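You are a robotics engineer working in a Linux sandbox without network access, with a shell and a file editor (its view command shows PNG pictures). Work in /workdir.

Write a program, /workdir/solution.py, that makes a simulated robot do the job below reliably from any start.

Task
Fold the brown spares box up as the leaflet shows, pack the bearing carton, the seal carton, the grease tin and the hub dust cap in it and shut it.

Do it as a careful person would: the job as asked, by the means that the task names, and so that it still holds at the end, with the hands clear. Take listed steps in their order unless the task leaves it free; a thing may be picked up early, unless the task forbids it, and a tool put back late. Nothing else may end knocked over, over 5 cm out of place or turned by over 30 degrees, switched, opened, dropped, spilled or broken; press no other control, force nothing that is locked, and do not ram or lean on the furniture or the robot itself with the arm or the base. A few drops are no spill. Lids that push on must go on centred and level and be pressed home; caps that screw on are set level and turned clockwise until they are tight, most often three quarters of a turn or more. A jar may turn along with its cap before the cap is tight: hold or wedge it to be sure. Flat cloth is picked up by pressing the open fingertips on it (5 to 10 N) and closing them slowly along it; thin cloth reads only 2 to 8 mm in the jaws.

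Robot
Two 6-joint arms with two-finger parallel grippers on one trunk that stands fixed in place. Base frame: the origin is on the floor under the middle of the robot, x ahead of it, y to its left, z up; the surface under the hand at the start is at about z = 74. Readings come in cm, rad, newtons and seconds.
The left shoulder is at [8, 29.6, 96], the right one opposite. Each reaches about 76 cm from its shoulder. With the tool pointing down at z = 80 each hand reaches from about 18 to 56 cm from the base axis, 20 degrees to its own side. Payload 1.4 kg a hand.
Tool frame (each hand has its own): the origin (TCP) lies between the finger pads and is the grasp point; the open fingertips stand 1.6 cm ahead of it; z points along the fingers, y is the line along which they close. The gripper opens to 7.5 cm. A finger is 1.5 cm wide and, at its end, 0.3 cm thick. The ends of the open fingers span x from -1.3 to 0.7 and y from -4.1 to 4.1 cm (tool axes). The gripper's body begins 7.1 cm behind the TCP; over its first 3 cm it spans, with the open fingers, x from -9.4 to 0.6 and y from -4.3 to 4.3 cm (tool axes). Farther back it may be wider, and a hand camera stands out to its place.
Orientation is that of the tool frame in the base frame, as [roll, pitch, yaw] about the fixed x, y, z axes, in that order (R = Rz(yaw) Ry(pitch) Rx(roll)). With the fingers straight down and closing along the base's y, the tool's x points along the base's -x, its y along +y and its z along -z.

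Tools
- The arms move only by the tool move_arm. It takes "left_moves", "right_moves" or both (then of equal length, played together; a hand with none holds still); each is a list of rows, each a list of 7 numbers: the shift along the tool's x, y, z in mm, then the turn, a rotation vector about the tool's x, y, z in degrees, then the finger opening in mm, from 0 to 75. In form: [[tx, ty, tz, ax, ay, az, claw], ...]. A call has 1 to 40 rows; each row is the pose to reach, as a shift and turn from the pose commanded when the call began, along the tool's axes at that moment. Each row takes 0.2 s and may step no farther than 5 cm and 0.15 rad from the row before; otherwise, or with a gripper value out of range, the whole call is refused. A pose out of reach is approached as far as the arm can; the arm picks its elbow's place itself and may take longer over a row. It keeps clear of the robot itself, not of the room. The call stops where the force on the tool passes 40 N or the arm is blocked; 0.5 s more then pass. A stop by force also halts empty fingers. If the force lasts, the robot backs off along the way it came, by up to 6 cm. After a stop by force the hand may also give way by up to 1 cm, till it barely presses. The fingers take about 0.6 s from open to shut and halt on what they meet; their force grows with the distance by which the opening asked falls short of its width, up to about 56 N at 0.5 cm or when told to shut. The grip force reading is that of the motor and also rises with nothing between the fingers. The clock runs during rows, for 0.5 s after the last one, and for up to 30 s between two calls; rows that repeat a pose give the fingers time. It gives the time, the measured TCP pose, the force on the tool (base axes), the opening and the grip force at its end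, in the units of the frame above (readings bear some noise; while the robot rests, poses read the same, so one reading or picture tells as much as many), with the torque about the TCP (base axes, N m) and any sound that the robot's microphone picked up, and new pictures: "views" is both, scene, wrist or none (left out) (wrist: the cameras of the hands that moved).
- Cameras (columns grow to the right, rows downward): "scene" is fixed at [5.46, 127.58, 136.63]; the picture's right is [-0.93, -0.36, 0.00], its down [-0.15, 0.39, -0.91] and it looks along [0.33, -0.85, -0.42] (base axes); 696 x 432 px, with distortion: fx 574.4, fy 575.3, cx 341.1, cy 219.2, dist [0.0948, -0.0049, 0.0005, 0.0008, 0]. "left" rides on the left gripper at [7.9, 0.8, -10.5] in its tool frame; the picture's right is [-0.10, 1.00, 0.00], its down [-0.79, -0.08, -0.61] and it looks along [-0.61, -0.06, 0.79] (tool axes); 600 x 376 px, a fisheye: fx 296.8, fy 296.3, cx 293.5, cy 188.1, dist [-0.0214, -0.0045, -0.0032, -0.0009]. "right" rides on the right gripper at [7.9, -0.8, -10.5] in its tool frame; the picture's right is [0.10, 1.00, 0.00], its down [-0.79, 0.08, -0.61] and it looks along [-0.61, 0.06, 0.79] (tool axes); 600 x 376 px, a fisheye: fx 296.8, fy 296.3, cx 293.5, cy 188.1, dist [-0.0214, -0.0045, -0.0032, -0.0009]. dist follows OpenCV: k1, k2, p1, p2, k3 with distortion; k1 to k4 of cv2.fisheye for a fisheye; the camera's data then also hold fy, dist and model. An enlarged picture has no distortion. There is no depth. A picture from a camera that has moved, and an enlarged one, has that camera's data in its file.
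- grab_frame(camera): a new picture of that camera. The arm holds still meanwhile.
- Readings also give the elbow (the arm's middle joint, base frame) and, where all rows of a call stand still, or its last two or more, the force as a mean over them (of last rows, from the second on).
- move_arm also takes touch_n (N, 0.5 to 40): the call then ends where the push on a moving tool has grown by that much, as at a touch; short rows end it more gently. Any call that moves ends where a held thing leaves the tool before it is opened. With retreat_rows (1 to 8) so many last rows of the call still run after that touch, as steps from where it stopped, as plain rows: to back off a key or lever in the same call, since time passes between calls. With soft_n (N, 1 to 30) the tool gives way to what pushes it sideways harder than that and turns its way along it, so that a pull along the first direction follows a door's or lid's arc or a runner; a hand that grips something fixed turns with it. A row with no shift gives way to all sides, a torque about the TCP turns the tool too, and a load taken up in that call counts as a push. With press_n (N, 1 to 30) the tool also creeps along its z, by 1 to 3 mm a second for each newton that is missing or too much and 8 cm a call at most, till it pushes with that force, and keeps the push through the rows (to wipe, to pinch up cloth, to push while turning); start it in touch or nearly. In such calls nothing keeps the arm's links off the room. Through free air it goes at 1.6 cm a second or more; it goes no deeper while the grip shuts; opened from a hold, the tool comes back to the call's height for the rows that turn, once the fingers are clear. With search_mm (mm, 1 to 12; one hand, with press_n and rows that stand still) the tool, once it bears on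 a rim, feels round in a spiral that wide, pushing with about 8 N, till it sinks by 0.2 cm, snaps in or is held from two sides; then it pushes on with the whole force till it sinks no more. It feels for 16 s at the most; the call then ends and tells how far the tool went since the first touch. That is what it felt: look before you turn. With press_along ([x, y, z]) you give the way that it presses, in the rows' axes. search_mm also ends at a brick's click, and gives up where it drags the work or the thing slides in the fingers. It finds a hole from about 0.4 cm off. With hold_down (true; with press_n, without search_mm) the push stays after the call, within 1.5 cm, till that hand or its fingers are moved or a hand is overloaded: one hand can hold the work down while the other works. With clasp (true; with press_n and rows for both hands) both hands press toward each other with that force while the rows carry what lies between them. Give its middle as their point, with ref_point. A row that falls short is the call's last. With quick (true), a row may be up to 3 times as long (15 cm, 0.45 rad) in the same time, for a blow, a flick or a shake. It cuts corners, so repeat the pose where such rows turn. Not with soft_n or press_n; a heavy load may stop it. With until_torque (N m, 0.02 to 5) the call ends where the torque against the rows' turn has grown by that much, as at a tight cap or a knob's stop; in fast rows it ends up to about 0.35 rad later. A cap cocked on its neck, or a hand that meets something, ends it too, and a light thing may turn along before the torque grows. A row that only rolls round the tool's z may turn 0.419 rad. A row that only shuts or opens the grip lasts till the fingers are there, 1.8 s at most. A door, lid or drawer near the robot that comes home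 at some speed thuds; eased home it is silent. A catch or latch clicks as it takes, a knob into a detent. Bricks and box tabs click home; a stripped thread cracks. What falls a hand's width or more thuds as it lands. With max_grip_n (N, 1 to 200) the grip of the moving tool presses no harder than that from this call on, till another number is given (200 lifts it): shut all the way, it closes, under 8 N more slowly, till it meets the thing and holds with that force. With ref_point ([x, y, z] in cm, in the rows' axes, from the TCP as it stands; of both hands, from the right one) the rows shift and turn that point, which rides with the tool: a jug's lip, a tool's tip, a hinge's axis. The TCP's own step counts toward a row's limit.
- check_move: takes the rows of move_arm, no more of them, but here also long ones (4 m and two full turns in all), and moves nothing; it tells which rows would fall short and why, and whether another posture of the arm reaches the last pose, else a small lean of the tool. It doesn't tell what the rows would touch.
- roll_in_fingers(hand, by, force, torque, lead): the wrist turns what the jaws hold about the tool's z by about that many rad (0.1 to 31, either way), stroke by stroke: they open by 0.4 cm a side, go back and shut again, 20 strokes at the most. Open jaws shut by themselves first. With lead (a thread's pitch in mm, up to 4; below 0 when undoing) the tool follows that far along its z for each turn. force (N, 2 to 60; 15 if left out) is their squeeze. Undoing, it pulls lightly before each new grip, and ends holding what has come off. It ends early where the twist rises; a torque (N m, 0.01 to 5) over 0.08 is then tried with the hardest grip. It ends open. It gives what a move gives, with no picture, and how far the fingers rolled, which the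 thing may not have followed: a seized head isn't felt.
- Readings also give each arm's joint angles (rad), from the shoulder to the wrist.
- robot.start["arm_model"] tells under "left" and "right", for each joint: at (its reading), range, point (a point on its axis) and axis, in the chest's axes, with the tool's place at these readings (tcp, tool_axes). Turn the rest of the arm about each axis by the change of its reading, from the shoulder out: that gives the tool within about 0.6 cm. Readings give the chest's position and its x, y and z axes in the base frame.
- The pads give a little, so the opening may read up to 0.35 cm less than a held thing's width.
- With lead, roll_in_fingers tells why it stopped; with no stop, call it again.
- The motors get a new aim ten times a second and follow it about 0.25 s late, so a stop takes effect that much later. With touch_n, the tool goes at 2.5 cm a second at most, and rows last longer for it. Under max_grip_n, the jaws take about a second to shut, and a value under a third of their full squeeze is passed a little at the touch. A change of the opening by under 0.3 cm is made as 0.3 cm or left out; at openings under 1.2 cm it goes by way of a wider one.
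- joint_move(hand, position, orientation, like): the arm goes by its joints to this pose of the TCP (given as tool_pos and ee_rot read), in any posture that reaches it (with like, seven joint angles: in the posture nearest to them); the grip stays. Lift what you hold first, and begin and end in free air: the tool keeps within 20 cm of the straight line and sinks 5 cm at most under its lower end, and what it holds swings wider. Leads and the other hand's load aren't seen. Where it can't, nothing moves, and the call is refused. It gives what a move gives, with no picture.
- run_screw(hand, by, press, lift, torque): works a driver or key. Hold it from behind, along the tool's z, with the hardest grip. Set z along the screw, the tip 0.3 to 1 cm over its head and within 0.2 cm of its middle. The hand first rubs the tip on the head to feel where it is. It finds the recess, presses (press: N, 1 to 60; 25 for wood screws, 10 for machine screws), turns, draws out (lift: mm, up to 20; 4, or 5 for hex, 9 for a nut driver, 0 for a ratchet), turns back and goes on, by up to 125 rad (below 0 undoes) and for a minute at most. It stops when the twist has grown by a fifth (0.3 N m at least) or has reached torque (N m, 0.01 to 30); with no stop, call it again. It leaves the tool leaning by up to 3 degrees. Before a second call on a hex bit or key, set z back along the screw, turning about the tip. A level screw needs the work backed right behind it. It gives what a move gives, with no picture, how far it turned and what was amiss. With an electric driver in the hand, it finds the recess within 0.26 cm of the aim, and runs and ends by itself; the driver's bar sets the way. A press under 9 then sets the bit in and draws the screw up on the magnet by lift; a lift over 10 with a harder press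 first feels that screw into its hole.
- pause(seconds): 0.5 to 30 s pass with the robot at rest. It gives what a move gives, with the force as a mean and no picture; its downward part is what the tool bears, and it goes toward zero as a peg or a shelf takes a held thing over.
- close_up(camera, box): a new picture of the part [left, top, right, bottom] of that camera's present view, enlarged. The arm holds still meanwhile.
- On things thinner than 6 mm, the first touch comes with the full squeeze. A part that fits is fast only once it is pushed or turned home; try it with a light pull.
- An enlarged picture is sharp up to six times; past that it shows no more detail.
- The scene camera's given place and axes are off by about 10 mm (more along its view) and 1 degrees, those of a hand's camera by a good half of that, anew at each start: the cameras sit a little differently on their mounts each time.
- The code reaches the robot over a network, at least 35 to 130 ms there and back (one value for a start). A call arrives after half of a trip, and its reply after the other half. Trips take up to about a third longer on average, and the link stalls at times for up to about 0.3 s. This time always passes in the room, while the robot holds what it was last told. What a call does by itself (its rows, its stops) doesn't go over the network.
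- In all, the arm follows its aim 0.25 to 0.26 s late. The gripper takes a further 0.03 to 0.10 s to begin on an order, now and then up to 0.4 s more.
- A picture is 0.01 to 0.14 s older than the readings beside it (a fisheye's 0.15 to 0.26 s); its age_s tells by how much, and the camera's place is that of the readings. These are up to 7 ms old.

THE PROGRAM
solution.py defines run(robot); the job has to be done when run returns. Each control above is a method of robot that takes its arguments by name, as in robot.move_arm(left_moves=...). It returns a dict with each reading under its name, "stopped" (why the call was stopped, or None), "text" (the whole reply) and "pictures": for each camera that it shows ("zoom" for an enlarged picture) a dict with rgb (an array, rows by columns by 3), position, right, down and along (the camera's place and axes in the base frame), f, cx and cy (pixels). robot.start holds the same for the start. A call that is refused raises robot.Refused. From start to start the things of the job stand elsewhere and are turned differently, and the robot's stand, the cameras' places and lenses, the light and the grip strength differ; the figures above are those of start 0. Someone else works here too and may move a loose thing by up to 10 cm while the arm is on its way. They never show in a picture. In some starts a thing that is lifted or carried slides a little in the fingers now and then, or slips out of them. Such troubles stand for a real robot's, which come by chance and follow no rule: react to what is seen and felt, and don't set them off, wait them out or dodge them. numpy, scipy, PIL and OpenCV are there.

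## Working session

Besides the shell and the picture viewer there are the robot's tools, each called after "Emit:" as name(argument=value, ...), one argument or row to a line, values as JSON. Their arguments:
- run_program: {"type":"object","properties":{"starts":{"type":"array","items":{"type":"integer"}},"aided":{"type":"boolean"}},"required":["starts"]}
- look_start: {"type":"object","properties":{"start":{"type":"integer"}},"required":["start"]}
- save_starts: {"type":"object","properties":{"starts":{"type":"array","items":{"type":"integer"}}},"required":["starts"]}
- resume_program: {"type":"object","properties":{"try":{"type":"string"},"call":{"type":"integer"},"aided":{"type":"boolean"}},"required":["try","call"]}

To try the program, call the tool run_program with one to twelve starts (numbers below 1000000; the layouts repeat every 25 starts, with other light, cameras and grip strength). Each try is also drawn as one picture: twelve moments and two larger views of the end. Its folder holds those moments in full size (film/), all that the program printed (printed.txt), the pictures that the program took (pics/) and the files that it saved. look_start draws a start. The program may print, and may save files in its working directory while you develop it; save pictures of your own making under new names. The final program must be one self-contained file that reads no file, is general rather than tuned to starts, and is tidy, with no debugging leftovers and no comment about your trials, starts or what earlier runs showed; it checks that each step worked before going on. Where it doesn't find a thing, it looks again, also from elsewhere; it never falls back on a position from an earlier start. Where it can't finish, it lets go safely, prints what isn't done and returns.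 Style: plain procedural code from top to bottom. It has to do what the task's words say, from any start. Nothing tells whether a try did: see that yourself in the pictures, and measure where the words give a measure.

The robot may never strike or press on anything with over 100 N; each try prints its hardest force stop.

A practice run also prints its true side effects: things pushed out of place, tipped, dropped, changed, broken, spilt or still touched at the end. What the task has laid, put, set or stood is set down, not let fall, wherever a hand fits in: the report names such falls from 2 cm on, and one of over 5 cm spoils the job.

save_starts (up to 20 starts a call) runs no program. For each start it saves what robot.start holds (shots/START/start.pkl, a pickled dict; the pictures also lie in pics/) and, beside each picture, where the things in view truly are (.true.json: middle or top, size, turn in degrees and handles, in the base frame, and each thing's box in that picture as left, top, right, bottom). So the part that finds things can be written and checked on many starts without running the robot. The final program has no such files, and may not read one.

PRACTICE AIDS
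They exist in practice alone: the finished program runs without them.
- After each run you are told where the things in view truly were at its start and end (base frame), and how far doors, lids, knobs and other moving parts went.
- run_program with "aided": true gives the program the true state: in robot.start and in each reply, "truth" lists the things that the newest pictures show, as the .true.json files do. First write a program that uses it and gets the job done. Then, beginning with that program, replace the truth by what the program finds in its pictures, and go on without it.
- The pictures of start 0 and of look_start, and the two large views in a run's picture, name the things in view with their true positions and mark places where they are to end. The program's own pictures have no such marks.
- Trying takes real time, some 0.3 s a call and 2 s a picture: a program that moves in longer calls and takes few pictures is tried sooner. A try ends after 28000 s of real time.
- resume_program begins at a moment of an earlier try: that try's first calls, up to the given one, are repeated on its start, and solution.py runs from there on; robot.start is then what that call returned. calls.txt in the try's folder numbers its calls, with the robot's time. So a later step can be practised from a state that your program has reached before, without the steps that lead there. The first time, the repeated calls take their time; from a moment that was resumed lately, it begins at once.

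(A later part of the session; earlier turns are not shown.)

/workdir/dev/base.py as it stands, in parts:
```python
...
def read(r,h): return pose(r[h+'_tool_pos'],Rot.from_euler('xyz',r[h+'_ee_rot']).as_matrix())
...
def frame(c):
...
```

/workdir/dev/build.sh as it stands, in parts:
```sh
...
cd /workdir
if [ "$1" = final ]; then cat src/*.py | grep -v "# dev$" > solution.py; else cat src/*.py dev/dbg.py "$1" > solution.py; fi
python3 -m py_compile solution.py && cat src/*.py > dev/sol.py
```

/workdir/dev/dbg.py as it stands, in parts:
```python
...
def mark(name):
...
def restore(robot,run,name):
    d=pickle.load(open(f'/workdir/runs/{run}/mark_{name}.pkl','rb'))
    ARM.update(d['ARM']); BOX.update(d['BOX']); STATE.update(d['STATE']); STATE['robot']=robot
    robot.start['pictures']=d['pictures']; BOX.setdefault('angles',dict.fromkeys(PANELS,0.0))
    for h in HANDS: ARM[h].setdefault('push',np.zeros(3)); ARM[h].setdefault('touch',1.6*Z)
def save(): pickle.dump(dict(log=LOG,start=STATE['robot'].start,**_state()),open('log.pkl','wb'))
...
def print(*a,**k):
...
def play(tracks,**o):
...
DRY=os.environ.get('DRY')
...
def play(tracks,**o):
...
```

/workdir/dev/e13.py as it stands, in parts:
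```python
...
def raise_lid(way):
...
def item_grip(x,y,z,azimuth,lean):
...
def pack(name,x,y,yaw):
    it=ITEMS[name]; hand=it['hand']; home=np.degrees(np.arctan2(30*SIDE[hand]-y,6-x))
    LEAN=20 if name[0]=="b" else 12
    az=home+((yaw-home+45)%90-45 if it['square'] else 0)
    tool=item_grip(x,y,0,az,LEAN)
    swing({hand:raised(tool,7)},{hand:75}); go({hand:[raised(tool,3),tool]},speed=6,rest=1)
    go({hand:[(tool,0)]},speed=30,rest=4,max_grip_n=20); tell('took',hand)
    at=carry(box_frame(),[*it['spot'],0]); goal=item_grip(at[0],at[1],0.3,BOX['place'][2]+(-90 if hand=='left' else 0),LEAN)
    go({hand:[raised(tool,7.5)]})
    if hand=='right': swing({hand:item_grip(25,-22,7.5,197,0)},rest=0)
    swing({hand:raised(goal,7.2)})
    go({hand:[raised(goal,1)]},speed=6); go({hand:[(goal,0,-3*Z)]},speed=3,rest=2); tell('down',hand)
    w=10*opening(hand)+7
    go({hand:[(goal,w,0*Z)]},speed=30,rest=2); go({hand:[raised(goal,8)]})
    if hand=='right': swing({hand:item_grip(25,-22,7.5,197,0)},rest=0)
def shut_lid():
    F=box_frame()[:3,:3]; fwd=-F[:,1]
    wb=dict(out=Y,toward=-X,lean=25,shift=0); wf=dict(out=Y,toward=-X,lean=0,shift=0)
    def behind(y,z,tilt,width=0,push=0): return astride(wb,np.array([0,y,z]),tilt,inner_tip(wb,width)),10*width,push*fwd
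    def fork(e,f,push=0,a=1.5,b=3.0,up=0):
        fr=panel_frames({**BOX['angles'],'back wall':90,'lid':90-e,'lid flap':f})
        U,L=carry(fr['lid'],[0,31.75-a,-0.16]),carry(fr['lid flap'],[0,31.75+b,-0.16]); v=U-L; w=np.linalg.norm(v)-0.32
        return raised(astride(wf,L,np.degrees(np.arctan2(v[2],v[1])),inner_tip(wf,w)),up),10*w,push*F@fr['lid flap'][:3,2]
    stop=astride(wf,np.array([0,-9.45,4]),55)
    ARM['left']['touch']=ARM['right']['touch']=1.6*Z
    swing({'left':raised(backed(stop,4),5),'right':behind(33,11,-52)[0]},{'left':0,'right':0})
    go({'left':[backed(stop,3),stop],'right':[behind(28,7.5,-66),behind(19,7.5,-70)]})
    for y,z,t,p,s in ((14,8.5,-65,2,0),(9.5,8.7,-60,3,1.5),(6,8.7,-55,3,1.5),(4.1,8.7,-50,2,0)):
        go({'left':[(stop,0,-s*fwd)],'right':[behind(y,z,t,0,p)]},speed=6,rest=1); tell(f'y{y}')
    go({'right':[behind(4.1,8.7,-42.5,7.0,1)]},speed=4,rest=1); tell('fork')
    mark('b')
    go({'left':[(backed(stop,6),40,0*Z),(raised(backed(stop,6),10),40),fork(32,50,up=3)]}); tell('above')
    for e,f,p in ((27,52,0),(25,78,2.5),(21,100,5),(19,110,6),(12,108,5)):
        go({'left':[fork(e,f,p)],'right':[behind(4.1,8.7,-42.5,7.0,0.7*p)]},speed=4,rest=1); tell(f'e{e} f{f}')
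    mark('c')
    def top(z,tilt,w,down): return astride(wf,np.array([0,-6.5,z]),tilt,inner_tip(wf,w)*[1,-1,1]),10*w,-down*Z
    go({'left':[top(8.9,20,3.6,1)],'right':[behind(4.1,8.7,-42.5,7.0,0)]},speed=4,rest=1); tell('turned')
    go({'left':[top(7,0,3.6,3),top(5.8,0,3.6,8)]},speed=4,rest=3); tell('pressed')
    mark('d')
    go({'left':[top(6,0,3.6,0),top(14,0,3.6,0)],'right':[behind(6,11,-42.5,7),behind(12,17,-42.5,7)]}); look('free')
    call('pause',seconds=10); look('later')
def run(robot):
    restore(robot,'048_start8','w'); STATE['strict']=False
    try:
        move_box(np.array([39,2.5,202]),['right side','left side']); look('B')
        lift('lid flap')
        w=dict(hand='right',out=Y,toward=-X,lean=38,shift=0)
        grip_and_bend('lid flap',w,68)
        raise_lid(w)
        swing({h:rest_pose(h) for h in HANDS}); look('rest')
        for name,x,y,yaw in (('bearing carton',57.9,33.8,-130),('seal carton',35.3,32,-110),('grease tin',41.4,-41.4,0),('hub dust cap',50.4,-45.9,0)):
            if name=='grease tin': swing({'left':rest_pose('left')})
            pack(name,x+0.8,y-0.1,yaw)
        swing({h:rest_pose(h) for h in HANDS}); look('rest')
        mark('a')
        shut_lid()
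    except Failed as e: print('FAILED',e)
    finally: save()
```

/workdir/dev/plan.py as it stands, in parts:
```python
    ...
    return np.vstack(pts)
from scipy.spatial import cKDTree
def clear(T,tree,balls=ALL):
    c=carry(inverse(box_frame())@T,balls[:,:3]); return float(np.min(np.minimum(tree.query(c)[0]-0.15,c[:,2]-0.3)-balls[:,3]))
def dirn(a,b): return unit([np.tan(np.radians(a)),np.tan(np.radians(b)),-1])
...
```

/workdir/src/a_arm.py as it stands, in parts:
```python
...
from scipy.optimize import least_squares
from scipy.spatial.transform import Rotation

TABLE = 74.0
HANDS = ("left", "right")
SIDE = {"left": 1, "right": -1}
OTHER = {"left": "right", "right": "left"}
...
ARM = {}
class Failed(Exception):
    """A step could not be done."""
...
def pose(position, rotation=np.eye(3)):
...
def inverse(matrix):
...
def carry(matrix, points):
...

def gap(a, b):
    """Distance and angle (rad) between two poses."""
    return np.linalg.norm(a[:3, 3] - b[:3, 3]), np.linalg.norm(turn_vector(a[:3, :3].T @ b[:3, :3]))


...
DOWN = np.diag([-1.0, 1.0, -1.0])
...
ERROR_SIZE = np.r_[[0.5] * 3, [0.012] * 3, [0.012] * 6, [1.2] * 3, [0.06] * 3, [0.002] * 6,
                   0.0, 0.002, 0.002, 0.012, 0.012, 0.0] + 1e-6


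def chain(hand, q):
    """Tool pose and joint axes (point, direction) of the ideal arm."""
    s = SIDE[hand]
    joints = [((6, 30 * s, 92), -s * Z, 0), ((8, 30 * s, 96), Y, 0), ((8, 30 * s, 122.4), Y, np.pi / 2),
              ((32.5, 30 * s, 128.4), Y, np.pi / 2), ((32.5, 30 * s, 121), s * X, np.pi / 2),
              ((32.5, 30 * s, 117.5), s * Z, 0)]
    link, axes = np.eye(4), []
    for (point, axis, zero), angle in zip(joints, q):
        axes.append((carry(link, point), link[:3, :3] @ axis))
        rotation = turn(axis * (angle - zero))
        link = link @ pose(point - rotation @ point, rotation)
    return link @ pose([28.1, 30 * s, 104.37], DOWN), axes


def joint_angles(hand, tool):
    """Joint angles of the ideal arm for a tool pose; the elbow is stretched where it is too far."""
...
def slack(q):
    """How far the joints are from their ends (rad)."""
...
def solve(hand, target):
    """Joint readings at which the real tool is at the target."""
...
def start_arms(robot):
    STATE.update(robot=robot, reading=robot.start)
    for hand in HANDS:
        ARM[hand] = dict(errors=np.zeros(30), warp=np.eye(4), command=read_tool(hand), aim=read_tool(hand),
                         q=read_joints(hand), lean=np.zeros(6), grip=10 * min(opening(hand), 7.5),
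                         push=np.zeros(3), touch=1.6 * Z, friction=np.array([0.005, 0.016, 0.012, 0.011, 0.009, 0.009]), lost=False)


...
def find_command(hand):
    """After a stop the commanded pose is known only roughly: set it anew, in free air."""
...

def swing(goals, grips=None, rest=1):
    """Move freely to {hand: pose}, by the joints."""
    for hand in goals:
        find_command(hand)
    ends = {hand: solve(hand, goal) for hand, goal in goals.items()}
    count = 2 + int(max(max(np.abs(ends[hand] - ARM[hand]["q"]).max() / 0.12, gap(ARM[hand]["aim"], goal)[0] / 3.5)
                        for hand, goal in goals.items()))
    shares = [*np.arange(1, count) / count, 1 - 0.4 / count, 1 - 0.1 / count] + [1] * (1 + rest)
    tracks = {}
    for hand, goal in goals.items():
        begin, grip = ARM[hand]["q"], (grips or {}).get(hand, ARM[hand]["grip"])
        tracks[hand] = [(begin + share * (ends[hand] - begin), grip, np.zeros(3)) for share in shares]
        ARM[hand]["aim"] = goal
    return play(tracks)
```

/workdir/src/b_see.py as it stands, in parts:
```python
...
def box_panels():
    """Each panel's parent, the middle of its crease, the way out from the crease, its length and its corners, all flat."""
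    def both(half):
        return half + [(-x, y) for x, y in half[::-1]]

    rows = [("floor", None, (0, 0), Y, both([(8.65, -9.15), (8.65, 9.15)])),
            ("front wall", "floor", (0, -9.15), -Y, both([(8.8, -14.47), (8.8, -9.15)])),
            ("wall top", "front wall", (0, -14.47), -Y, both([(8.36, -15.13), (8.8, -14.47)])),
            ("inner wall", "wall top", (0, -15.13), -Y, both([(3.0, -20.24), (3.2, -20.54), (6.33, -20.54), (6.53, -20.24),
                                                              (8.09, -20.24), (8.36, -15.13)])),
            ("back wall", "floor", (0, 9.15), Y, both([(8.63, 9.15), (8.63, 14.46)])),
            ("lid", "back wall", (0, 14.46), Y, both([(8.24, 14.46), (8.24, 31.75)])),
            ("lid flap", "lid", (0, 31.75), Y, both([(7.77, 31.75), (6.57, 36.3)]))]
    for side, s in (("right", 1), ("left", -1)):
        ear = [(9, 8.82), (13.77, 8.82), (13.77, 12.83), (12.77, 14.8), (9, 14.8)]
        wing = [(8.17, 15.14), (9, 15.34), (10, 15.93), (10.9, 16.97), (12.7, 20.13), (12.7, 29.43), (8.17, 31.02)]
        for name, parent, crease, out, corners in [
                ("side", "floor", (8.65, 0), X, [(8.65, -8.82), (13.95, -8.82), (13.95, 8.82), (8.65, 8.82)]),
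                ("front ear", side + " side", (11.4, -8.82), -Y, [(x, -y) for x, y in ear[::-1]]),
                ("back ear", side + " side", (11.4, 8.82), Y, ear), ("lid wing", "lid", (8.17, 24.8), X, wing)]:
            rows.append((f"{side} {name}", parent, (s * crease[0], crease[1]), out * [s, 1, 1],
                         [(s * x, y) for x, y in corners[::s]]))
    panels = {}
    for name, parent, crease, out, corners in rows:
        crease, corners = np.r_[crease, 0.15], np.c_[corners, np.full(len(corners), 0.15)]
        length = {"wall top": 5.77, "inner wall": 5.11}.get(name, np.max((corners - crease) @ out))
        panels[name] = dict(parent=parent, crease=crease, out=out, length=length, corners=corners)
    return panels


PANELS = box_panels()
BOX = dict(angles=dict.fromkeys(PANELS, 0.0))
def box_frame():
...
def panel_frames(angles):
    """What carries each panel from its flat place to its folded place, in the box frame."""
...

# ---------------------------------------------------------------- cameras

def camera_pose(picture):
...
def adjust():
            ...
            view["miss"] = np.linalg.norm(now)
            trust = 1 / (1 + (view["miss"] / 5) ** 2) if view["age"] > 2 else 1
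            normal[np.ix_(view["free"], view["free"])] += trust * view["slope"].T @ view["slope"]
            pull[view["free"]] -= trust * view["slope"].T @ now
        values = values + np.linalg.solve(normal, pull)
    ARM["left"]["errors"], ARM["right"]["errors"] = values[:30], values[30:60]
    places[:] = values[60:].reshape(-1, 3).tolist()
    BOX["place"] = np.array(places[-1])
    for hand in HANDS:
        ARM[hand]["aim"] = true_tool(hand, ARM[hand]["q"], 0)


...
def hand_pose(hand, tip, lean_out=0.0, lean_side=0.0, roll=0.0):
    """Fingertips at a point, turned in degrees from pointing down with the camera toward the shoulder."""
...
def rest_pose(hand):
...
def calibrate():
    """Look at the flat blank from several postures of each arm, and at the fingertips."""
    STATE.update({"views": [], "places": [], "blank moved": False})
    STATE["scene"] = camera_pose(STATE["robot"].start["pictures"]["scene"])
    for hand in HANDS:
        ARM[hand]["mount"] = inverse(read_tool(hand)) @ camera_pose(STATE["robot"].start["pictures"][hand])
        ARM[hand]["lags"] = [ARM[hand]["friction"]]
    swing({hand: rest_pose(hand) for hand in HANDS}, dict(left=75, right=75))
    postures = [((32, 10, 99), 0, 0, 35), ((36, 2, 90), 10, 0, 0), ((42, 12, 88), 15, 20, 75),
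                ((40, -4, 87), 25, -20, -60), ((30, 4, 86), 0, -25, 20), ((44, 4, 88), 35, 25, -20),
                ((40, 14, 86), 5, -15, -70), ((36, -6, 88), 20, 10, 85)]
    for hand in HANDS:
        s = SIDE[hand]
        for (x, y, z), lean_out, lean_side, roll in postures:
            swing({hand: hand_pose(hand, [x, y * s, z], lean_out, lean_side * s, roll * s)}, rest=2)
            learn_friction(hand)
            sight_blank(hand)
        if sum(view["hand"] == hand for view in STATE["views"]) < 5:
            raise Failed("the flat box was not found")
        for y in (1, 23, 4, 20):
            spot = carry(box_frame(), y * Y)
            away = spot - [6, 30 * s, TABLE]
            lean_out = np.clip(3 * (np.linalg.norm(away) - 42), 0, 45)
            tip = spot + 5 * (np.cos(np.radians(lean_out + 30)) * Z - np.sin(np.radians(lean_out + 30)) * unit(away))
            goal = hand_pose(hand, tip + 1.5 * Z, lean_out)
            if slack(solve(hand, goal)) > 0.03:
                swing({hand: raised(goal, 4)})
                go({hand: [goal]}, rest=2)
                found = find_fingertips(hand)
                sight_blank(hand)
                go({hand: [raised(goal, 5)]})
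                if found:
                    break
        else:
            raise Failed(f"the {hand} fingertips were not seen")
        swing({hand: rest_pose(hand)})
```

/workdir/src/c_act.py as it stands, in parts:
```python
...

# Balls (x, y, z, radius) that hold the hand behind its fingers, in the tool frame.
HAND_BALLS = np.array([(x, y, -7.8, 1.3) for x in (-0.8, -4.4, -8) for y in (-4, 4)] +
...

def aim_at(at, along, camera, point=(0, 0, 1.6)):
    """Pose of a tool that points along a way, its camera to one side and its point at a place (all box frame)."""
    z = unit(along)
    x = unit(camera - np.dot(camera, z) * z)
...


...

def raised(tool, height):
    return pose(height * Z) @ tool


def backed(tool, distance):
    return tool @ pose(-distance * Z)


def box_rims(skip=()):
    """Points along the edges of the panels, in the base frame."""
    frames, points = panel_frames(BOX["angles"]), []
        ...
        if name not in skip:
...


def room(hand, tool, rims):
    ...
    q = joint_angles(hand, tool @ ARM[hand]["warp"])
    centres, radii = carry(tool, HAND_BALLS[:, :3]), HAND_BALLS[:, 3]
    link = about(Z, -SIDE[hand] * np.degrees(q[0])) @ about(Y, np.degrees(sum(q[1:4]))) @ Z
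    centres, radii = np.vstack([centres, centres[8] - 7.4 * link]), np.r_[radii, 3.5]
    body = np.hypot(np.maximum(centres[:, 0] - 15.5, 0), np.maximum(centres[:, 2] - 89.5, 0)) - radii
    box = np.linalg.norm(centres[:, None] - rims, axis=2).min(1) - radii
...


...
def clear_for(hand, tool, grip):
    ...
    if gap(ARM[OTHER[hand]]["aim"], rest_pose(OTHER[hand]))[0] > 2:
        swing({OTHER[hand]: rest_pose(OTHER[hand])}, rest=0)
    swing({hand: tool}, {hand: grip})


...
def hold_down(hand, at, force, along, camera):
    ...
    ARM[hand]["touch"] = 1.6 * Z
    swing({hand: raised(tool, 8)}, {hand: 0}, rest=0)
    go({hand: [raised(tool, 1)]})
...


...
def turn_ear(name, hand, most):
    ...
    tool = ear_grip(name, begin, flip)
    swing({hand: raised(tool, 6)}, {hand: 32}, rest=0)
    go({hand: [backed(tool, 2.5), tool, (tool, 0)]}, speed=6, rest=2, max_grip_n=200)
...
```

```bash
cd /workdir; W=260 dev/o
```

```text
/workdir/runs/053_start8
move {'hand': 'left', 'out': array([-1.,  0.,  0.]), 'toward': array([ 0.,  1., -0.]), 'lean': 0, 'shift': -4, 'margin': 5.6} (array([-8.5751318 ,  0.        ,  3.44915061]), 1.2999999999999972)
[331] moved: box 38.2,2.3,-158 tilt 1 L=91 top=85 F=90 LBe=80 R=89 RBe=80 Lw=89 Rw=90 | l tip(-5.46 17.70 3.51) rot(0 0 -0) F(0 0 -2) o0.2 g50
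[333] B: box 38.2,2.3,-158 L=91 top=85 F=90 LBe=80 R=89 RBe=80 Lw=89 Rw=90 |
lid flap
  way right [-1, 0, 0] 10 -2 4.8
[342] t20: box 38.3,2.1,-158 flap=25 Rw=90 Lw=89 RBe=80 LBe=80 top=85 R=89 F=90 | r tip(2.23 31.16 0.12) rot(1 0 -0) F(-0 -6 -21) o4.17 g14
[345] t57: box 38.3,2.1,-158 flap=61 Rw=90 Lw=89 RBe=80 LBe=80 R=89 top=85 L=91 | r tip(2.03 31.60 0.20) rot(-1 0 0) F(0 -1 -12) o4.0 g13
a move was cut short: stopped in row 6 (right hand): the held thing left the tool; the commanded pose is now the measured one
[349] lifted: box 38.3,2.1,-158 flap=26 Rw=90 Lw=89 RBe=80 LBe=80 top=85 F=90 R=89 |
[354] closed: box 38.2,2.1,-157 flap=46 Rw=90 Lw=89 RBe=80 LBe=80 top=85 F=90 | r tip(-0.70 34.23 1.98) rot(-3 2 -0) F(-3 -0 -10) o0.97 g17
[357] most: box 38.2,2.1,-157 flap=68 Rw=90 Lw=89 RBe=80 LBe=80 top=85 R=89 L=91 | r tip(-0.66 33.07 2.61) rot(1 1 -0) F(-0 -0 -7) o0.26 g19
[362] held: box 38.3,2.2,-157 flap=68 RBe=80 LBe=80 Rw=90 Lw=89 R=89 L=91 top=85 | l tip(0.10 11.34 0.30) rot(-0 1 -1) F(1 1 -17) o0.0 g37
[364] L55: box 38.3,2.2,-157 flap=17 RBe=80 LBe=80 lid=54 Rw=90 Lw=89 R=89 L=91 top=85 | l tip(0.11 11.34 0.29) rot(-0 1 -0) F(1 1 -16) o0.0 g38 r tip(-0.54 25.42 16.74) rot(1 1 1) F(1 -0 1) o0.26 g18
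[370] held: box 38.3,2.2,-158 flap=48 L=91 F=90 top=85 lid=22 R=89 LBe=80 Rw=90 Lw=89 RBe=80 | l tip(-2.31 -3.07 -0.20) rot(-2 -0 -1) F(1 2 -25) o0.0 g38 r tip(-0.59 31.44 9.31) rot(0 2 0) F(2 1 2) o0.26 g18
[373] B20: box 38.3,2.2,-158 flap=4 F=90 L=89 top=85 R=89 lid=47 LBe=81 Rw=90 B=22 RBe=80 | l tip(-2.32 -3.09 -0.20) rot(-2 -1 -0) F(1 2 -26) o0.0 g38
[375] B45: box 38.3,2.1,-158 flap=-12 F=90 L=89 top=81 R=88 lid=40 LBe=86 B=46 Rw=90 RBe=86 | l tip(-2.32 -3.09 -0.20) rot(-2 -1 -0) F(1 2 -26) o0.0 g37
[377] B70: box 38.4,2.1,-158 flap=-14 F=90 L=89 top=81 R=89 lid=30 LBe=88 B=71 Rw=90 RBe=88 | l tip(-2.30 -3.08 -0.20) rot(-2 -1 -0) F(1 2 -26) o0.0 g37
[379] B88: box 38.4,2.1,-158 flap=-12 F=90 L=89 top=81 R=89 LBe=89 lid=28 B=84 Rw=90 Lw=89 | l tip(-2.29 -3.07 -0.20) rot(-2 -1 -0) F(1 2 -26) o0.0 g37
[381] flap: box 38.3,2.1,-158 flap=99 F=90 L=89 top=81 lid=29 Rw=90 R=89 Lw=89 LBe=80 B=22 | l tip(-2.27 -3.04 -0.21) rot(-2 -1 -0) F(1 2 -26) o0.0 g37 r tip(-0.39 22.50 16.65) rot(-2 0 1) F(1 -0 3) o0.26 g18
[383] let: box 38.4,2.1,-158 F=90 L=89 top=81 flap=51 R=89 LBe=81 B=24 RBe=81 Rw=90 lid=23 |
[386] rest: box 38.4,2.1,-158 Rw=90 flap=51 lid=23 top=81 F=90 RBe=81 Lw=89 B=24 R=89 L=89 |
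[390] took: box 38.4,2.1,-158 Rw=90 flap=51 L=89 lid=23 F=90 top=81 RBe=81 Lw=89 B=24 LBe=81 | l tip(-30.34 -21.55 0.38) rot(-0 0 -1) F(-1 1 -6) o5.39 g19
[395] down: box 38.4,2.1,-158 F=90 top=81 L=89 R=89 LBe=81 B=24 RBe=81 Rw=90 flap=51 Lw=89 lid=22 | l tip(-3.41 -4.27 0.50) rot(-1 0 -0) F(-0 1 -7) o5.37 g19
[401] took: box 38.4,2.1,-158 F=90 top=81 Rw=90 flap=51 L=89 lid=22 R=89 RBe=81 Lw=89 LBe=81 B=24 | l tip(-8.75 -29.28 0.10) rot(-1 -0 -0) F(-0 0 -6) o5.54 g18
[406] down: box 38.4,2.1,-158 F=90 top=81 R=89 L=89 RBe=81 B=24 LBe=81 Rw=90 flap=51 lid=22 Lw=89 | l tip(3.58 -4.35 0.43) rot(-1 -0 -1) F(1 1 -5) o5.54 g18
[413] took: box 38.3,2.0,-157 Rw=90 flap=51 lid=22 B=24 Lw=89 RBe=81 top=81 F=90 LBe=81 R=89 L=89 | r tip(13.67 41.35 0.33) rot(-1 -0 -0) F(-1 0 -5) o4.95 g18
[419] down: box 39.7,23.7,-154 Rw=90 lid=52 B=20 RBe=80 LBe=80 Lw=89 flap=61 top=81 R=89 F=90 L=89 | r tip(-4.49 3.41 0.90) rot(-0 2 -0) F(0 -0 -7) o4.95 g18
[426] took: box 38.7,24.1,-159 top=81 F=90 R=88 L=88 RBe=81 LBe=81 B=24 Rw=90 Lw=89 lid=23 flap=50 | r tip(6.80 49.03 0.49) rot(-0 0 -0) F(0 1 -4) o4.9 g20
[432] down: box 38.4,33.1,-159 Rw=90 flap=50 lid=18 top=81 R=89 F=90 RBe=80 Lw=89 L=89 LBe=80 | r tip(3.96 4.02 0.25) rot(1 -1 -1) F(-1 -1 -7) o4.9 g19
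[437] rest: box 38.4,33.3,-159 top=81 R=89 F=90 RBe=80 L=89 LBe=80 Rw=90 lid=18 Lw=89 flap=50 |
MARK a call 437 t 824.2
[441] y14: box 36.0,44.0,-163 lid=14 flap=59 top=81 inn=98 Rw=90 F=90 L=89 Lw=89 R=89 LBe=80 RBe=80 | l tip(-2.06 -11.70 7.08) rot(-3 5 1) F(-0 12 -11) o0.0 g19 r tip(0.35 13.45 7.75) rot(-0 -1 1) F(-0 -1 -1) o0.0 g28
[443] y9.5: box 35.3,47.7,-164 flap=61 lid=21 Rw=90 L=89 R=89 Lw=89 LBe=80 RBe=80 top=81 inn=98 | l tip(-2.25 -11.54 7.14) rot(-2 5 2) F(0 13 -11) o0.0 g18 r tip(0.15 8.20 9.80) rot(-2 1 2) F(-1 -2 -2) o0.0 g28
[445] y6: box 35.1,48.6,-164 lid=26 flap=81 Rw=90 LBe=80 RBe=80 Lw=89 L=89 R=89 top=81 | l tip(-2.29 -11.50 7.14) rot(-2 5 2) F(0 13 -11) o0.0 g18 r tip(-0.22 4.95 10.30) rot(-2 2 1) F(-0 -2 -2) o0.0 g28
[447] y4.1: box 35.1,48.6,-164 lid=30 flap=94 Rw=90 LBe=80 RBe=80 Lw=89 L=89 R=89 top=81 | l tip(-2.28 -11.53 7.09) rot(-2 5 2) F(0 11 -10) o0.0 g19 r tip(-0.44 3.27 10.32) rot(-2 2 1) F(-0 -2 -3) o0.0 g27
[449] fork: box 35.1,48.6,-164 lid=18 Rw=90 flap=49 Lw=89 LBe=80 RBe=80 L=89 R=89 top=81 | l tip(-2.30 -11.52 7.09) rot(-2 5 2) F(1 11 -10) o0.0 g19 r tip(-0.47 6.01 7.04) rot(-1 1 1) F(1 2 -0) o6.95 g0
MARK b call 449 t 839.9
the left hand is at the end of its reach [-0.87  0.92  1.3   1.57  0.79 -0.81]
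the left hand is at the end of its reach [-0.87  0.89  1.29  1.61  0.79 -0.81]
the left hand is at the end of its reach [-0.87  0.87  1.26  1.65  0.79 -0.81]
the left hand is at the end of its reach [-0.87  0.85  1.24  1.69  0.79 -0.81]
the left hand is at the end of its reach [-0.87  0.84  1.21  1.74  0.79 -0.81]
the left hand is at the end of its reach [-0.82  0.74  1.3   1.61  0.85 -0.69]
a move was cut short: stopped in row 5 (left hand): the arm was blocked; the commanded pose is now the measured one
[451] above: box 35.1,48.6,-164 lid=18 Rw=90 flap=48 Lw=89 R=89 top=81 L=89 RBe=80 LBe=80 F=90 | l tip(-1.72 -13.45 8.45) rot(0 0 0) F(0 0 0) o4.0 g0 r tip(-0.41 6.00 7.07) rot(-1 1 1) F(0 2 0) o6.97 g0
[453] e27 f52: box 35.1,48.6,-164 lid=17 Rw=90 flap=48 Lw=89 RBe=80 LBe=80 R=89 L=89 top=81 | l tip(0.22 -6.07 12.26) rot(0 -1 -1) F(-0 -1 2) o4.0 g0 r tip(-0.29 6.18 6.73) rot(-1 1 1) F(1 3 0) o6.95 g0
[455] e25 f78: box 35.1,48.6,-164 lid=17 Rw=90 Lw=89 flap=48 RBe=80 LBe=80 R=89 L=89 top=81 | l tip(0.26 -5.54 11.29) rot(1 -1 -0) F(-1 -2 5) o3.69 g0 r tip(-0.62 5.72 7.62) rot(-1 2 1) F(0 1 -0) o6.97 g0
[457] e21 f100: box 35.1,48.6,-164 lid=17 Rw=90 Lw=89 RBe=80 flap=48 LBe=80 R=89 L=89 top=81 | l tip(0.33 -4.66 10.54) rot(3 -2 0) F(-1 -4 4) o3.38 g0 r tip(-0.37 5.49 7.71) rot(-2 2 2) F(0 -0 -0) o6.97 g0
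[459] e19 f110: box 35.1,48.6,-164 lid=17 Rw=90 RBe=80 Lw=89 flap=48 LBe=80 R=89 L=89 top=81 | l tip(0.18 -4.33 10.52) rot(4 -3 1) F(-1 -4 3) o3.09 g0 r tip(-0.19 5.00 7.94) rot(-3 2 2) F(0 -0 -0) o6.97 g0
[461] e12 f108: box 35.1,48.6,-164 lid=17 Rw=90 Lw=89 flap=48 RBe=80 LBe=80 R=89 L=89 top=81 | l tip(-0.11 -4.32 11.81) rot(3 -2 -1) F(-4 -8 1) o3.09 g0 r tip(-0.10 4.80 7.98) rot(-3 2 3) F(-0 0 -0) o6.97 g0
MARK c call 461 t 853.8
[463] turned: box 35.1,48.6,-164 lid=17 RBe=80 Rw=90 Lw=89 flap=48 LBe=80 R=89 L=89 top=81 | l tip(-0.06 -7.52 7.74) rot(0 -0 -0) F(-0 -1 0) o3.69 g0 r tip(-0.63 5.87 7.34) rot(-1 2 1) F(1 3 -0) o6.97 g0
[465] pressed: box 35.1,48.6,-164 RBe=80 lid=17 LBe=80 Rw=90 Lw=89 flap=48 R=89 L=89 top=81 | l tip(0.11 -7.64 4.31) rot(0 -0 -0) F(0 -1 -5) o3.69 g0 r tip(-0.65 5.91 7.33) rot(-1 2 1) F(1 2 -0) o6.97 g0
MARK d call 465 t 860.8
[467] free: box 35.1,48.6,-164 flap=48 RBe=80 LBe=80 lid=14 Lw=89 R=89 Rw=90 L=89 top=81 |
[469] later: box 35.1,48.6,-164 flap=48 RBe=80 LBe=80 lid=14 Lw=89 R=89 Rw=90 L=89 top=81 |
```

View /workdir/runs/053_start8/film.png

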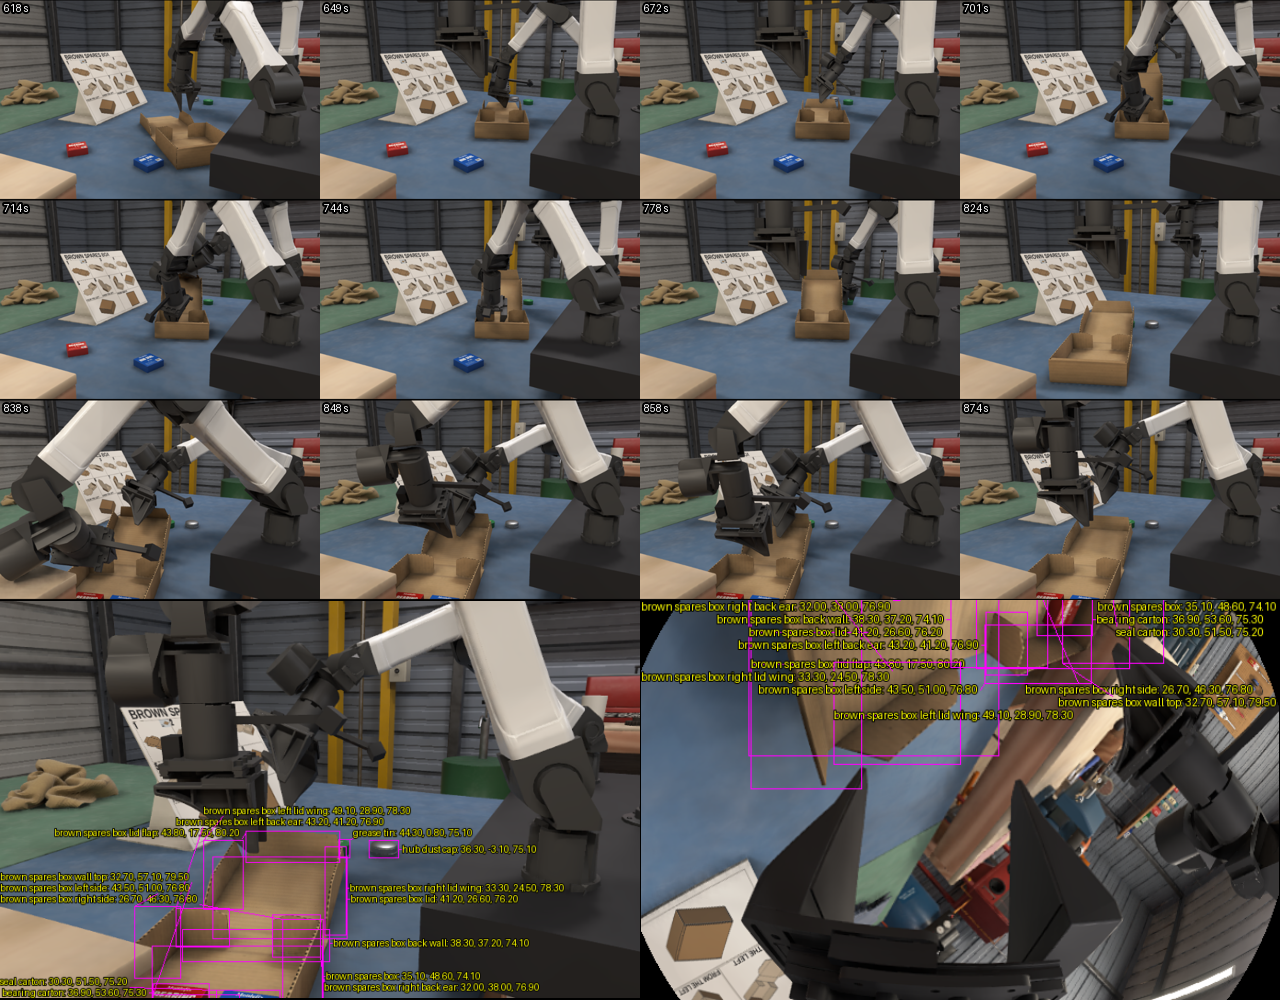

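```bash
cd /workdir; for r in 042 043; do cut -c1-200 runs/${r}*/out.txt | grep -E "moved|S:|MARK|way" | head -12; done; cat > /tmp/p2.py <<'E'
import json,glob,numpy as np
rows=[]
for s in range(25):
    t={}
    for f in glob.glob(f'/workdir/shots/{s}/pics/*.true.json'):
        d=json.load(open(f)); d=d['things'] if isinstance(d,dict) else d
        for x in d: t[x['name']]=x
    o=f"{s:2d} box {t['brown spares box']['centre'][:2]} {t['brown spares box']['yaw']:.0f} |"
    for n in ('bearing carton','seal carton','grease tin','hub dust cap'):
        if n not in t: o+=' ? '; continue
        x,y=t[n]['centre'][:2]; sg=np.sign(y); r=np.hypot(x-6,y-30*sg); az=np.degrees(np.arctan2(y-30*sg,x-6))
        o+=f" ({x:.0f},{y:.0f}) r{r:.0f}"+(f" d{(t[n]['yaw']-az+45)%90-45:.0f}" if 'carton' in n else '')+' |'
    print(o)
print(sorted(t))
E
python3 /tmp/p2.py; nproc; free -g | head -2
```

```text
[120] moved: box 41.9,-2.9,134 L=70 R=65 | r tip(-10.10 -3.69 3.26) rot(0 -0 0) F(0 -0 -2) o0.2 g50
[122] S: box 41.9,-2.9,134 L=70 R=65 |
MARK s call 122 t 240.5
  way right [0, -1, 0] 15 4 5.0
  way right [0, -1, 0] 15 0 5.4
MARK a call 158 t 288.9
  way right [0, -1, 0] 15 4 4.7
  way right [0, -1, 0] 15 0 4.3
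MARK a call 162 t 288.7
 0 box [43.2, 15.9] 174 | (41,53) r42 d-44 | (52,57) r54 d15 | (69,-26) r63 | (63,-16) r59 |
 1 box [42.2, -10.9] 27 | (33,29) r27 d30 | (55,21) r50 d-7 | (31,-33) r26 | (67,-37) r61 |
 2 box [50.1, 14.8] 164 | (67,44) r62 d4 | (29,16) r27 d36 | (62,-21) r57 | (26,-20) r22 |
 3 box [46.4, 9.8] -175 | (48,46) r45 d10 | (30,34) r24 d-31 | (46,-40) r41 | (34,-33) r28 |
 4 box [51.7, -13.9] 41 | (55,42) r50 d-29 | (42,23) r37 d-5 | (52,-50) r50 | (34,-32) r28 |
 5 box [47.7, -0.9] -167 | (29,4) r35 d-43 | (61,22) r55 d-20 | (49,-44) r45 | (31,-35) r25 |
 6 box [47.0, -9.5] 6 | (27,23) r22 d13 | (71,27) r65 d-25 | (45,-43) r41 | (30,-33) r24 |
 7 box [51.9, 11.9] 174 | (37,48) r36 d-28 | (66,36) r60 d33 | (37,-27) r32 | (26,1) r35 |
 8 box [44.7, 5.0] 176 | (58,34) r52 d-44 | (35,32) r29 d-24 | (41,-41) r37 | (50,-46) r47 |
 9 box [51.1, 8.4] 164 | (48,41) r43 d1 | (61,32) r55 d9 | (50,-37) r44 | (41,-34) r35 |
10 box [42.0, 8.5] 19 | (32,48) r32 d16 | (53,36) r47 d-9 | (66,-23) r61 | (47,-36) r41 |
11 box [48.0, 4.2] -169 | (44,34) r38 d15 | (42,45) r39 d-8 | (65,-38) r60 | (33,-23) r28 |
12 box [48.2, -1.3] -164 | (75,21) r70 d-24 | (34,28) r28 d-25 | (27,-10) r29 | (33,-44) r30 |
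13 box [37.8, -10.6] -32 | (36,20) r32 d44 | (36,29) r30 d43 | (65,-39) r59 | (61,-57) r61 |
14 box [49.3, 4.9] -163 | (60,36) r55 d-24 | (43,43) r40 d41 | (34,-13) r33 | (34,-23) r29 |
15 box [46.9, -5.4] 152 | (29,15) r27 d22 | (65,27) r59 d44 | (57,-33) r51 | (56,-54) r56 |
16 box [45.1, 5.7] 168 | (59,43) r55 d24 | (35,38) r30 d8 | (64,-28) r58 | (38,-38) r34 |
17 box [49.0, -5.7] -155 | (63,34) r57 d-6 | (39,36) r34 d-40 | (44,-51) r44 | (38,-28) r32 |
18 box [43.2, 3.3] -156 | (46,28) r40 d36 | (28,28) r22 d-20 | (68,-38) r62 | (40,-38) r35 |
19 box [51.1, 7.1] 153 | (72,33) r66 d45 | (30,18) r27 d30 | (49,-38) r44 | (56,-28) r50 |
20 box [50.2, 10.2] -169 | (26,36) r21 d4 | (56,52) r55 d-0 | (24,-17) r22 | (46,-37) r41 |
21 box [46.0, 12.7] 158 | (55,39) r50 d-33 | (65,49) r62 d16 | (56,-25) r50 | (45,-26) r39 |
22 box [41.0, -0.3] -143 | (69,28) r63 d-5 | (60,41) r55 d16 | (65,-43) r60 | (40,-35) r34 |
23 box [50.1, 9.3] -177 | (28,41) r25 d1 | (42,36) r36 d25 | (35,-26) r29 | (27,-9) r30 |
24 box [42.3, -2.9] 140 | (32,26) r27 d41 | (47,29) r41 d9 | (44,-31) r39 | (58,-23) r53 |
['bearing carton', 'brown spares box', 'brown spares box back wall', 'brown spares box front wall', 'brown spares box inner wall', 'brown spares box inside', 'brown spares box left lid wing', 'brown spares box lid flap', 'brown spares box right back ear', 'brown spares box right front ear', 'brown spares box right lid wing', 'brown spares box right side', 'brown spares box wall top', 'grease tin', 'hub dust cap', 'seal carton']
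2
               total        used        free      shared  buff/cache   available
Mem:               3           0           3           0           0           3
```

```bash
cd /workdir; cp -r src /tmp/src_ctx6; cp -r src dev/src_ctx6; python3 - <<'E'
s=open('src/a_arm.py').read()
i=s.index('def swing(')
s=s[:i]+'''def finger_balls(width):
    """Balls (x, y, z, radius) that hold the fingers at an opening, in the tool frame."""
    one = np.array([(0, 0.3, 0.9, 0.8), (-0.3, 0.5, -1.2, 1), (-2.3, 0.4, -0.9, 0.8), (-0.5, 0.9, -3.5, 1.3),
                    (-4.4, 0.5, -2.9, 1.1), (-0.8, 1.1, -5.7, 1.5), (-4.4, 1.1, -5.5, 1.6), (-8, 1, -5.2, 1.5)])
    one[:, 1] += width / 2
    return np.vstack([one, one * [1, -1, 1, 1]])


def arm_balls(hand, track, width):
    """Centres (for each row of joint angles) and radii of balls that hold the arm and what it carries."""
    track = np.atleast_2d(track)
    link, links = np.eye(4), []
    for (point, axis, zero), angles in zip(joint_lines(hand), track.T):
        step = np.tile(np.eye(4), (len(track), 1, 1))
        step[:, :3, :3] = Rotation.from_rotvec(np.outer(angles - zero, axis)).as_matrix()
        step[:, :3, 3] = point - step[:, :3, :3] @ point
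        link = link @ step
        links.append(link)
    s = SIDE[hand]
    hand_balls = np.vstack([finger_balls(width), HAND_BALLS, ARM[hand]["load"]])
    tool = pose([28.1, 30 * s, 104.37], DOWN) @ inverse(ARM[hand]["warp"])
    parts = [(1, [(8, 30 * s, z, 4.8) for z in (109, 116, 122.4)]),
             (2, [(8 + 24.5 * share, 30 * s, 122.4 + 6 * share, 4) for share in np.linspace(0.2, 1, 6)]),
             (3, [(32.5, 30 * s, 124.5, 3.4), (35.5, 30 * s, 121, 4), (38.5, 30 * s, 121, 4)]),
             (5, np.c_[carry(tool, hand_balls[:, :3]), hand_balls[:, 3]])]
    centres = [np.einsum("nij,mj->nmi", links[i][:, :3], np.c_[np.array(balls)[:, :3], np.ones(len(balls))]) for i, balls in parts]
    return np.concatenate(centres, 1), np.concatenate([np.array(balls)[:, 3] for _, balls in parts])


def clearance(hand, track, width, things):
    """For each row of joint angles: the least distance to the things, the table, the robot's body and the other arm."""
    centres, radii = arm_balls(hand, track, width)
    others, other_radii = arm_balls(OTHER[hand], ARM[OTHER[hand]]["q"], ARM[OTHER[hand]]["grip"] / 10)
    arms = cdist(centres.reshape(-1, 3), others[0]) - other_radii
    body = np.hypot(np.maximum(centres[..., 0] - BODY_FRONT, 0), np.maximum(centres[..., 2] - BODY_TOP, 0))
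    near = [things.query(centres, distance_upper_bound=9)[0] - 0.3, centres[..., 2] - TABLE + 1, body - 1,
            arms.min(1).reshape(body.shape) - 1.5]
    return np.min(np.min(near, 0) - radii, 1)


def joint_track(stops, step):
    stops = np.array(stops)
    return np.vstack([np.linspace(a, b, int(np.abs(b - a).max() / step) + 1, endpoint=False)
                      for a, b in zip(stops, stops[1:])] + [stops[-1]])


def route(hand, goal, width):
    """Joint angles to pass on the way to a pose, the shortest found that keeps clear of everything."""
    things, random = cKDTree(obstacles()), np.random.default_rng(0)
    begin, end = ARM[hand]["q"], solve(hand, goal)
    width = max(width, ARM[hand]["grip"] / 10)
    first, last = clearance(hand, [begin, end], width, things)

    def above(q, height):
        return joint_angles(hand, raised(chain(hand, q)[0], height))

    def spare(stops):
        track = joint_track(stops, 0.04)
        travel = 0.04 * np.arange(len(track))
        wanted = np.minimum(2.0, np.minimum(first + 5 * travel, last + 5 * travel[::-1]) - 0.3)
        return np.min(clearance(hand, track, width, things) - wanted)

    ways = [[begin, end]]
    for up, down in product((0, 5, 12, 20), repeat=2):
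        ways.append([begin, above(begin, up), above(end, down), end])
    for _ in range(400):
        up, down = random.choice((0, 5, 12), 2)
        middle = begin + random.uniform(0.2, 0.8) * (end - begin) + random.normal(0, (0.4, 0.3, 0.3, 0.4, 0.4, 0.6))
        ways.append([begin, above(begin, up), middle, above(end, down), end])
    ways = [way for way in ways if all(slack(q) > 0.02 for q in way[1:-1])]
    ways.sort(key=lambda way: np.linalg.norm(np.diff(way, axis=0) * (3, 3, 2, 1, 1, 0.5), axis=1).sum())
    best = (-99, None)
    for way in ways:
        best = max(best, (spare(way), way), key=lambda entry: entry[0])
        if best[0] >= 0:
            break
    if best[0] < 0: print(f"  route {hand} spare {best[0]:.1f} ends {first:.1f} {last:.1f}")  # dev
    if best[0] < -1.7:
        raise Failed(f"the {hand} arm found no free way")
    return best[1]


def swing(hand, goal, grip=None, rest=1):
    """Move freely to a pose, by the joints and round everything in the way."""
    find_command(hand)
    grip = ARM[hand]["grip"] if grip is None else grip
    track = joint_track(route(hand, goal, grip / 10), 0.09)
    ends = [track[-1] + share * (track[-2] - track[-1]) for share in (0.4, 0.1)] + [track[-1]] * (1 + rest)
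    ARM[hand]["aim"] = goal
    return play({hand: [(q, grip, np.zeros(3)) for q in [*track[1:-1], *ends]]})
'''
s=s.replace('''def chain(hand, q):
    """Tool pose and joint axes (point, direction) of the ideal arm."""
    s = SIDE[hand]
    joints = [((6, 30 * s, 92), -s * Z, 0), ((8, 30 * s, 96), Y, 0), ((8, 30 * s, 122.4), Y, np.pi / 2),
              ((32.5, 30 * s, 128.4), Y, np.pi / 2), ((32.5, 30 * s, 121), s * X, np.pi / 2),
              ((32.5, 30 * s, 117.5), s * Z, 0)]
    link, axes = np.eye(4), []
    for (point, axis, zero), angle in zip(joints, q):
''','''def joint_lines(hand):
    """A point on each joint's axis, the axis and the joint's reading with the upper arm upright and the tool down."""
    s = SIDE[hand]
    return [((6, 30 * s, 92), -s * Z, 0), ((8, 30 * s, 96), Y, 0), ((8, 30 * s, 122.4), Y, np.pi / 2),
            ((32.5, 30 * s, 128.4), Y, np.pi / 2), ((32.5, 30 * s, 121), s * X, np.pi / 2), ((32.5, 30 * s, 117.5), s * Z, 0)]


def chain(hand, q):
    """Tool pose and joint axes (point, direction) of the ideal arm."""
    link, axes = np.eye(4), []
    for (point, axis, zero), angle in zip(joint_lines(hand), q):
''').replace("return link @ pose([28.1, 30 * s, 104.37], DOWN), axes","return link @ pose([28.1, 30 * SIDE[hand], 104.37], DOWN), axes")
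s=s.replace('''from scipy.spatial.transform''','''from scipy.spatial import cKDTree
from scipy.spatial.distance import cdist
from scipy.spatial.transform''')
s=s.replace('''TABLE = 74.0
''','''TABLE, BODY_FRONT, BODY_TOP = 74.0, 15.5, 89.5
''')
s=s.replace('''0.0, 0.002, 0.002, 0.012, 0.012, 0.0] + 1e-6
''','''0.0, 0.002, 0.002, 0.012, 0.012, 0.0] + 1e-6
# Balls (x, y, z, radius) that hold the hand behind its fingers, in the tool frame.
HAND_BALLS = np.array([(x, y, -7.8, 1.3) for x in (-0.8, -4.4, -8) for y in (-4, -1.4, 1.4, 4)] +
                      [(-4.4, 0, -10, 3), (-4.4, 0, -13.3, 3), (-4.4, 0, -16.6, 3.8), (1.5, 0, -11, 1.8), (4.8, 0, -11.2, 1.6),
                       (8.3, 0, -11.5, 1.8)])
''')
s=s.replace('''def gap(a, b):''','''def raised(tool, height):
    return pose(height * Z) @ tool


def backed(tool, distance):
    return tool @ pose(-distance * Z)


def gap(a, b):''')
s=s.replace("push=np.zeros(3), touch=1.6 * Z, friction=","push=np.zeros(3), touch=1.6 * Z, load=np.zeros((0, 4)),\n                         friction=")
open('src/a_arm.py','w').write(s)

s=open('src/c_act.py').read()
i=s.index('# Balls (x'); j=s.index('def aim_at')
s=s[:i]+s[j:]
i=s.index('def raised'); j=s.index('def box_rims')
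s=s[:i]+s[j:]
s=s.replace('''    centres, radii = carry(tool, HAND_BALLS[:, :3]), HAND_BALLS[:, 3]
''','''    balls = np.vstack([HAND_BALLS, (-8.4, 0, -5.2, 1.5)])
    centres, radii = carry(tool, balls[:, :3]), balls[:, 3]
''').replace("centres[8] - 7.4 * link","carry(tool, [-4.4, 0, -16.63]) - 7.4 * link").replace("- 15.5, 0)","- BODY_FRONT, 0)").replace("- 89.5, 0)","- BODY_TOP, 0)")
s=s.replace("swing({OTHER[hand]: rest_pose(OTHER[hand])}, rest=0)","swing(OTHER[hand], rest_pose(OTHER[hand]), rest=0)").replace("swing({hand: tool}, {hand: grip})","swing(hand, tool, grip)")
s=s.replace("swing({hand: raised(tool, 8)}, {hand: 0}, rest=0)","swing(hand, raised(tool, 8), 0, rest=0)").replace("swing({hand: raised(tool, 6)}, {hand: 32}, rest=0)","swing(hand, raised(tool, 6), 32, rest=0)")
open('src/c_act.py','w').write(s)

s=open('src/b_see.py').read()
s=s.replace('''        panels[name] = dict(parent=parent, crease=crease, out=out, length=length, corners=corners)
''','''        outline = corners[:, :2].astype(np.float32)
        grid = product(*(np.arange(low, high, 1.2) for low, high in zip(outline.min(0), outline.max(0))))
        dots = [(x, y, 0.15) for x, y in grid if cv2.pointPolygonTest(outline, (float(x), float(y)), False) > 0]
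        for a, b in zip(corners, np.roll(corners, 1, 0)):
            dots += list(np.linspace(a, b, int(np.linalg.norm(b - a)) + 1, endpoint=False))
        panels[name] = dict(parent=parent, crease=crease, out=out, length=length, corners=corners, dots=np.array(dots))
''')
s=s.replace('''# ---------------------------------------------------------------- cameras
''','''def obstacles():
    """Points on everything that stands on the table, in the base frame."""
    points = [[(200, 0, 0)]]
    if "place" in BOX:
        frames = panel_frames(BOX["angles"])
        points += [carry(box_frame() @ frames[name], panel["dots"]) for name, panel in PANELS.items()]
    return np.vstack(points)


# ---------------------------------------------------------------- cameras
''')
s=s.replace('''    swing({hand: rest_pose(hand) for hand in HANDS}, dict(left=75, right=75))
''','''    for hand in HANDS:
        swing(hand, rest_pose(hand), 75)
''').replace("swing({hand: hand_pose(hand, [x, y * s, z], lean_out, lean_side * s, roll * s)}, rest=2)","swing(hand, hand_pose(hand, [x, y * s, z], lean_out, lean_side * s, roll * s), rest=2)").replace("swing({hand: raised(goal, 4)})","swing(hand, raised(goal, 4))").replace("swing({hand: rest_pose(hand)})","swing(hand, rest_pose(hand))")
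open('src/b_see.py','w').write(s)

s=open('dev/dbg.py').read()
s=s.replace("ARM[h].setdefault('touch',1.6*Z)","ARM[h].setdefault('touch',1.6*Z); ARM[h].setdefault('load',np.zeros((0,4)))")
s+='''def home():
    for h in HANDS: swing(h,rest_pose(h))
'''
open('dev/dbg.py','w').write(s)

s=open('dev/e13.py').read()
s=s.replace("swing({h:rest_pose(h) for h in HANDS})","home()").replace("swing({'left':rest_pose('left')})","swing('left',rest_pose('left'))")
s=s.replace("    if hand=='right': swing({hand:item_grip(25,-22,7.5,197,0)},rest=0)\n","")
s=s.replace("swing({hand:raised(tool,7)},{hand:75})","swing(hand,raised(tool,7),75)").replace("    swing({hand:raised(goal,7.2)})","    ARM[hand]['load']=np.array([(x,y,1,1.2) for x in (-2,2) for y in (-2,2)]); swing(hand,raised(goal,7.5)); ARM[hand]['load']=np.zeros((0,4))")
s=s.replace("swing({'left':raised(backed(stop,4),5),'right':behind(33,11,-52)[0]},{'left':0,'right':0})","swing('left',raised(backed(stop,4),5),0); swing('right',behind(33,11,-52)[0],0)")
s=s.replace("        raise_lid(w)\n","        raise_lid(w)\n        if DRY: BOX['angles'].update({'back wall':24,'lid':23,'lid flap':51})\n        mark('r')\n")
open('dev/e13.py','w').write(s)
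E
time dev/dry dev/e13.py
```

```text
move {'hand': 'left', 'out': array([-1.,  0.,  0.]), 'toward': array([ 0.,  1., -0.]), 'lean': 0, 'shift': -4, 'margin': 5.6} (array([-8.5751318 ,  0.        ,  3.44915061]), 1.2999999999999972)
lid flap
  way right [-1, 0, 0] 10 -2 4.8
dry end t 847
real	0m8.504s
user	0m7.951s
sys	0m0.300s
```

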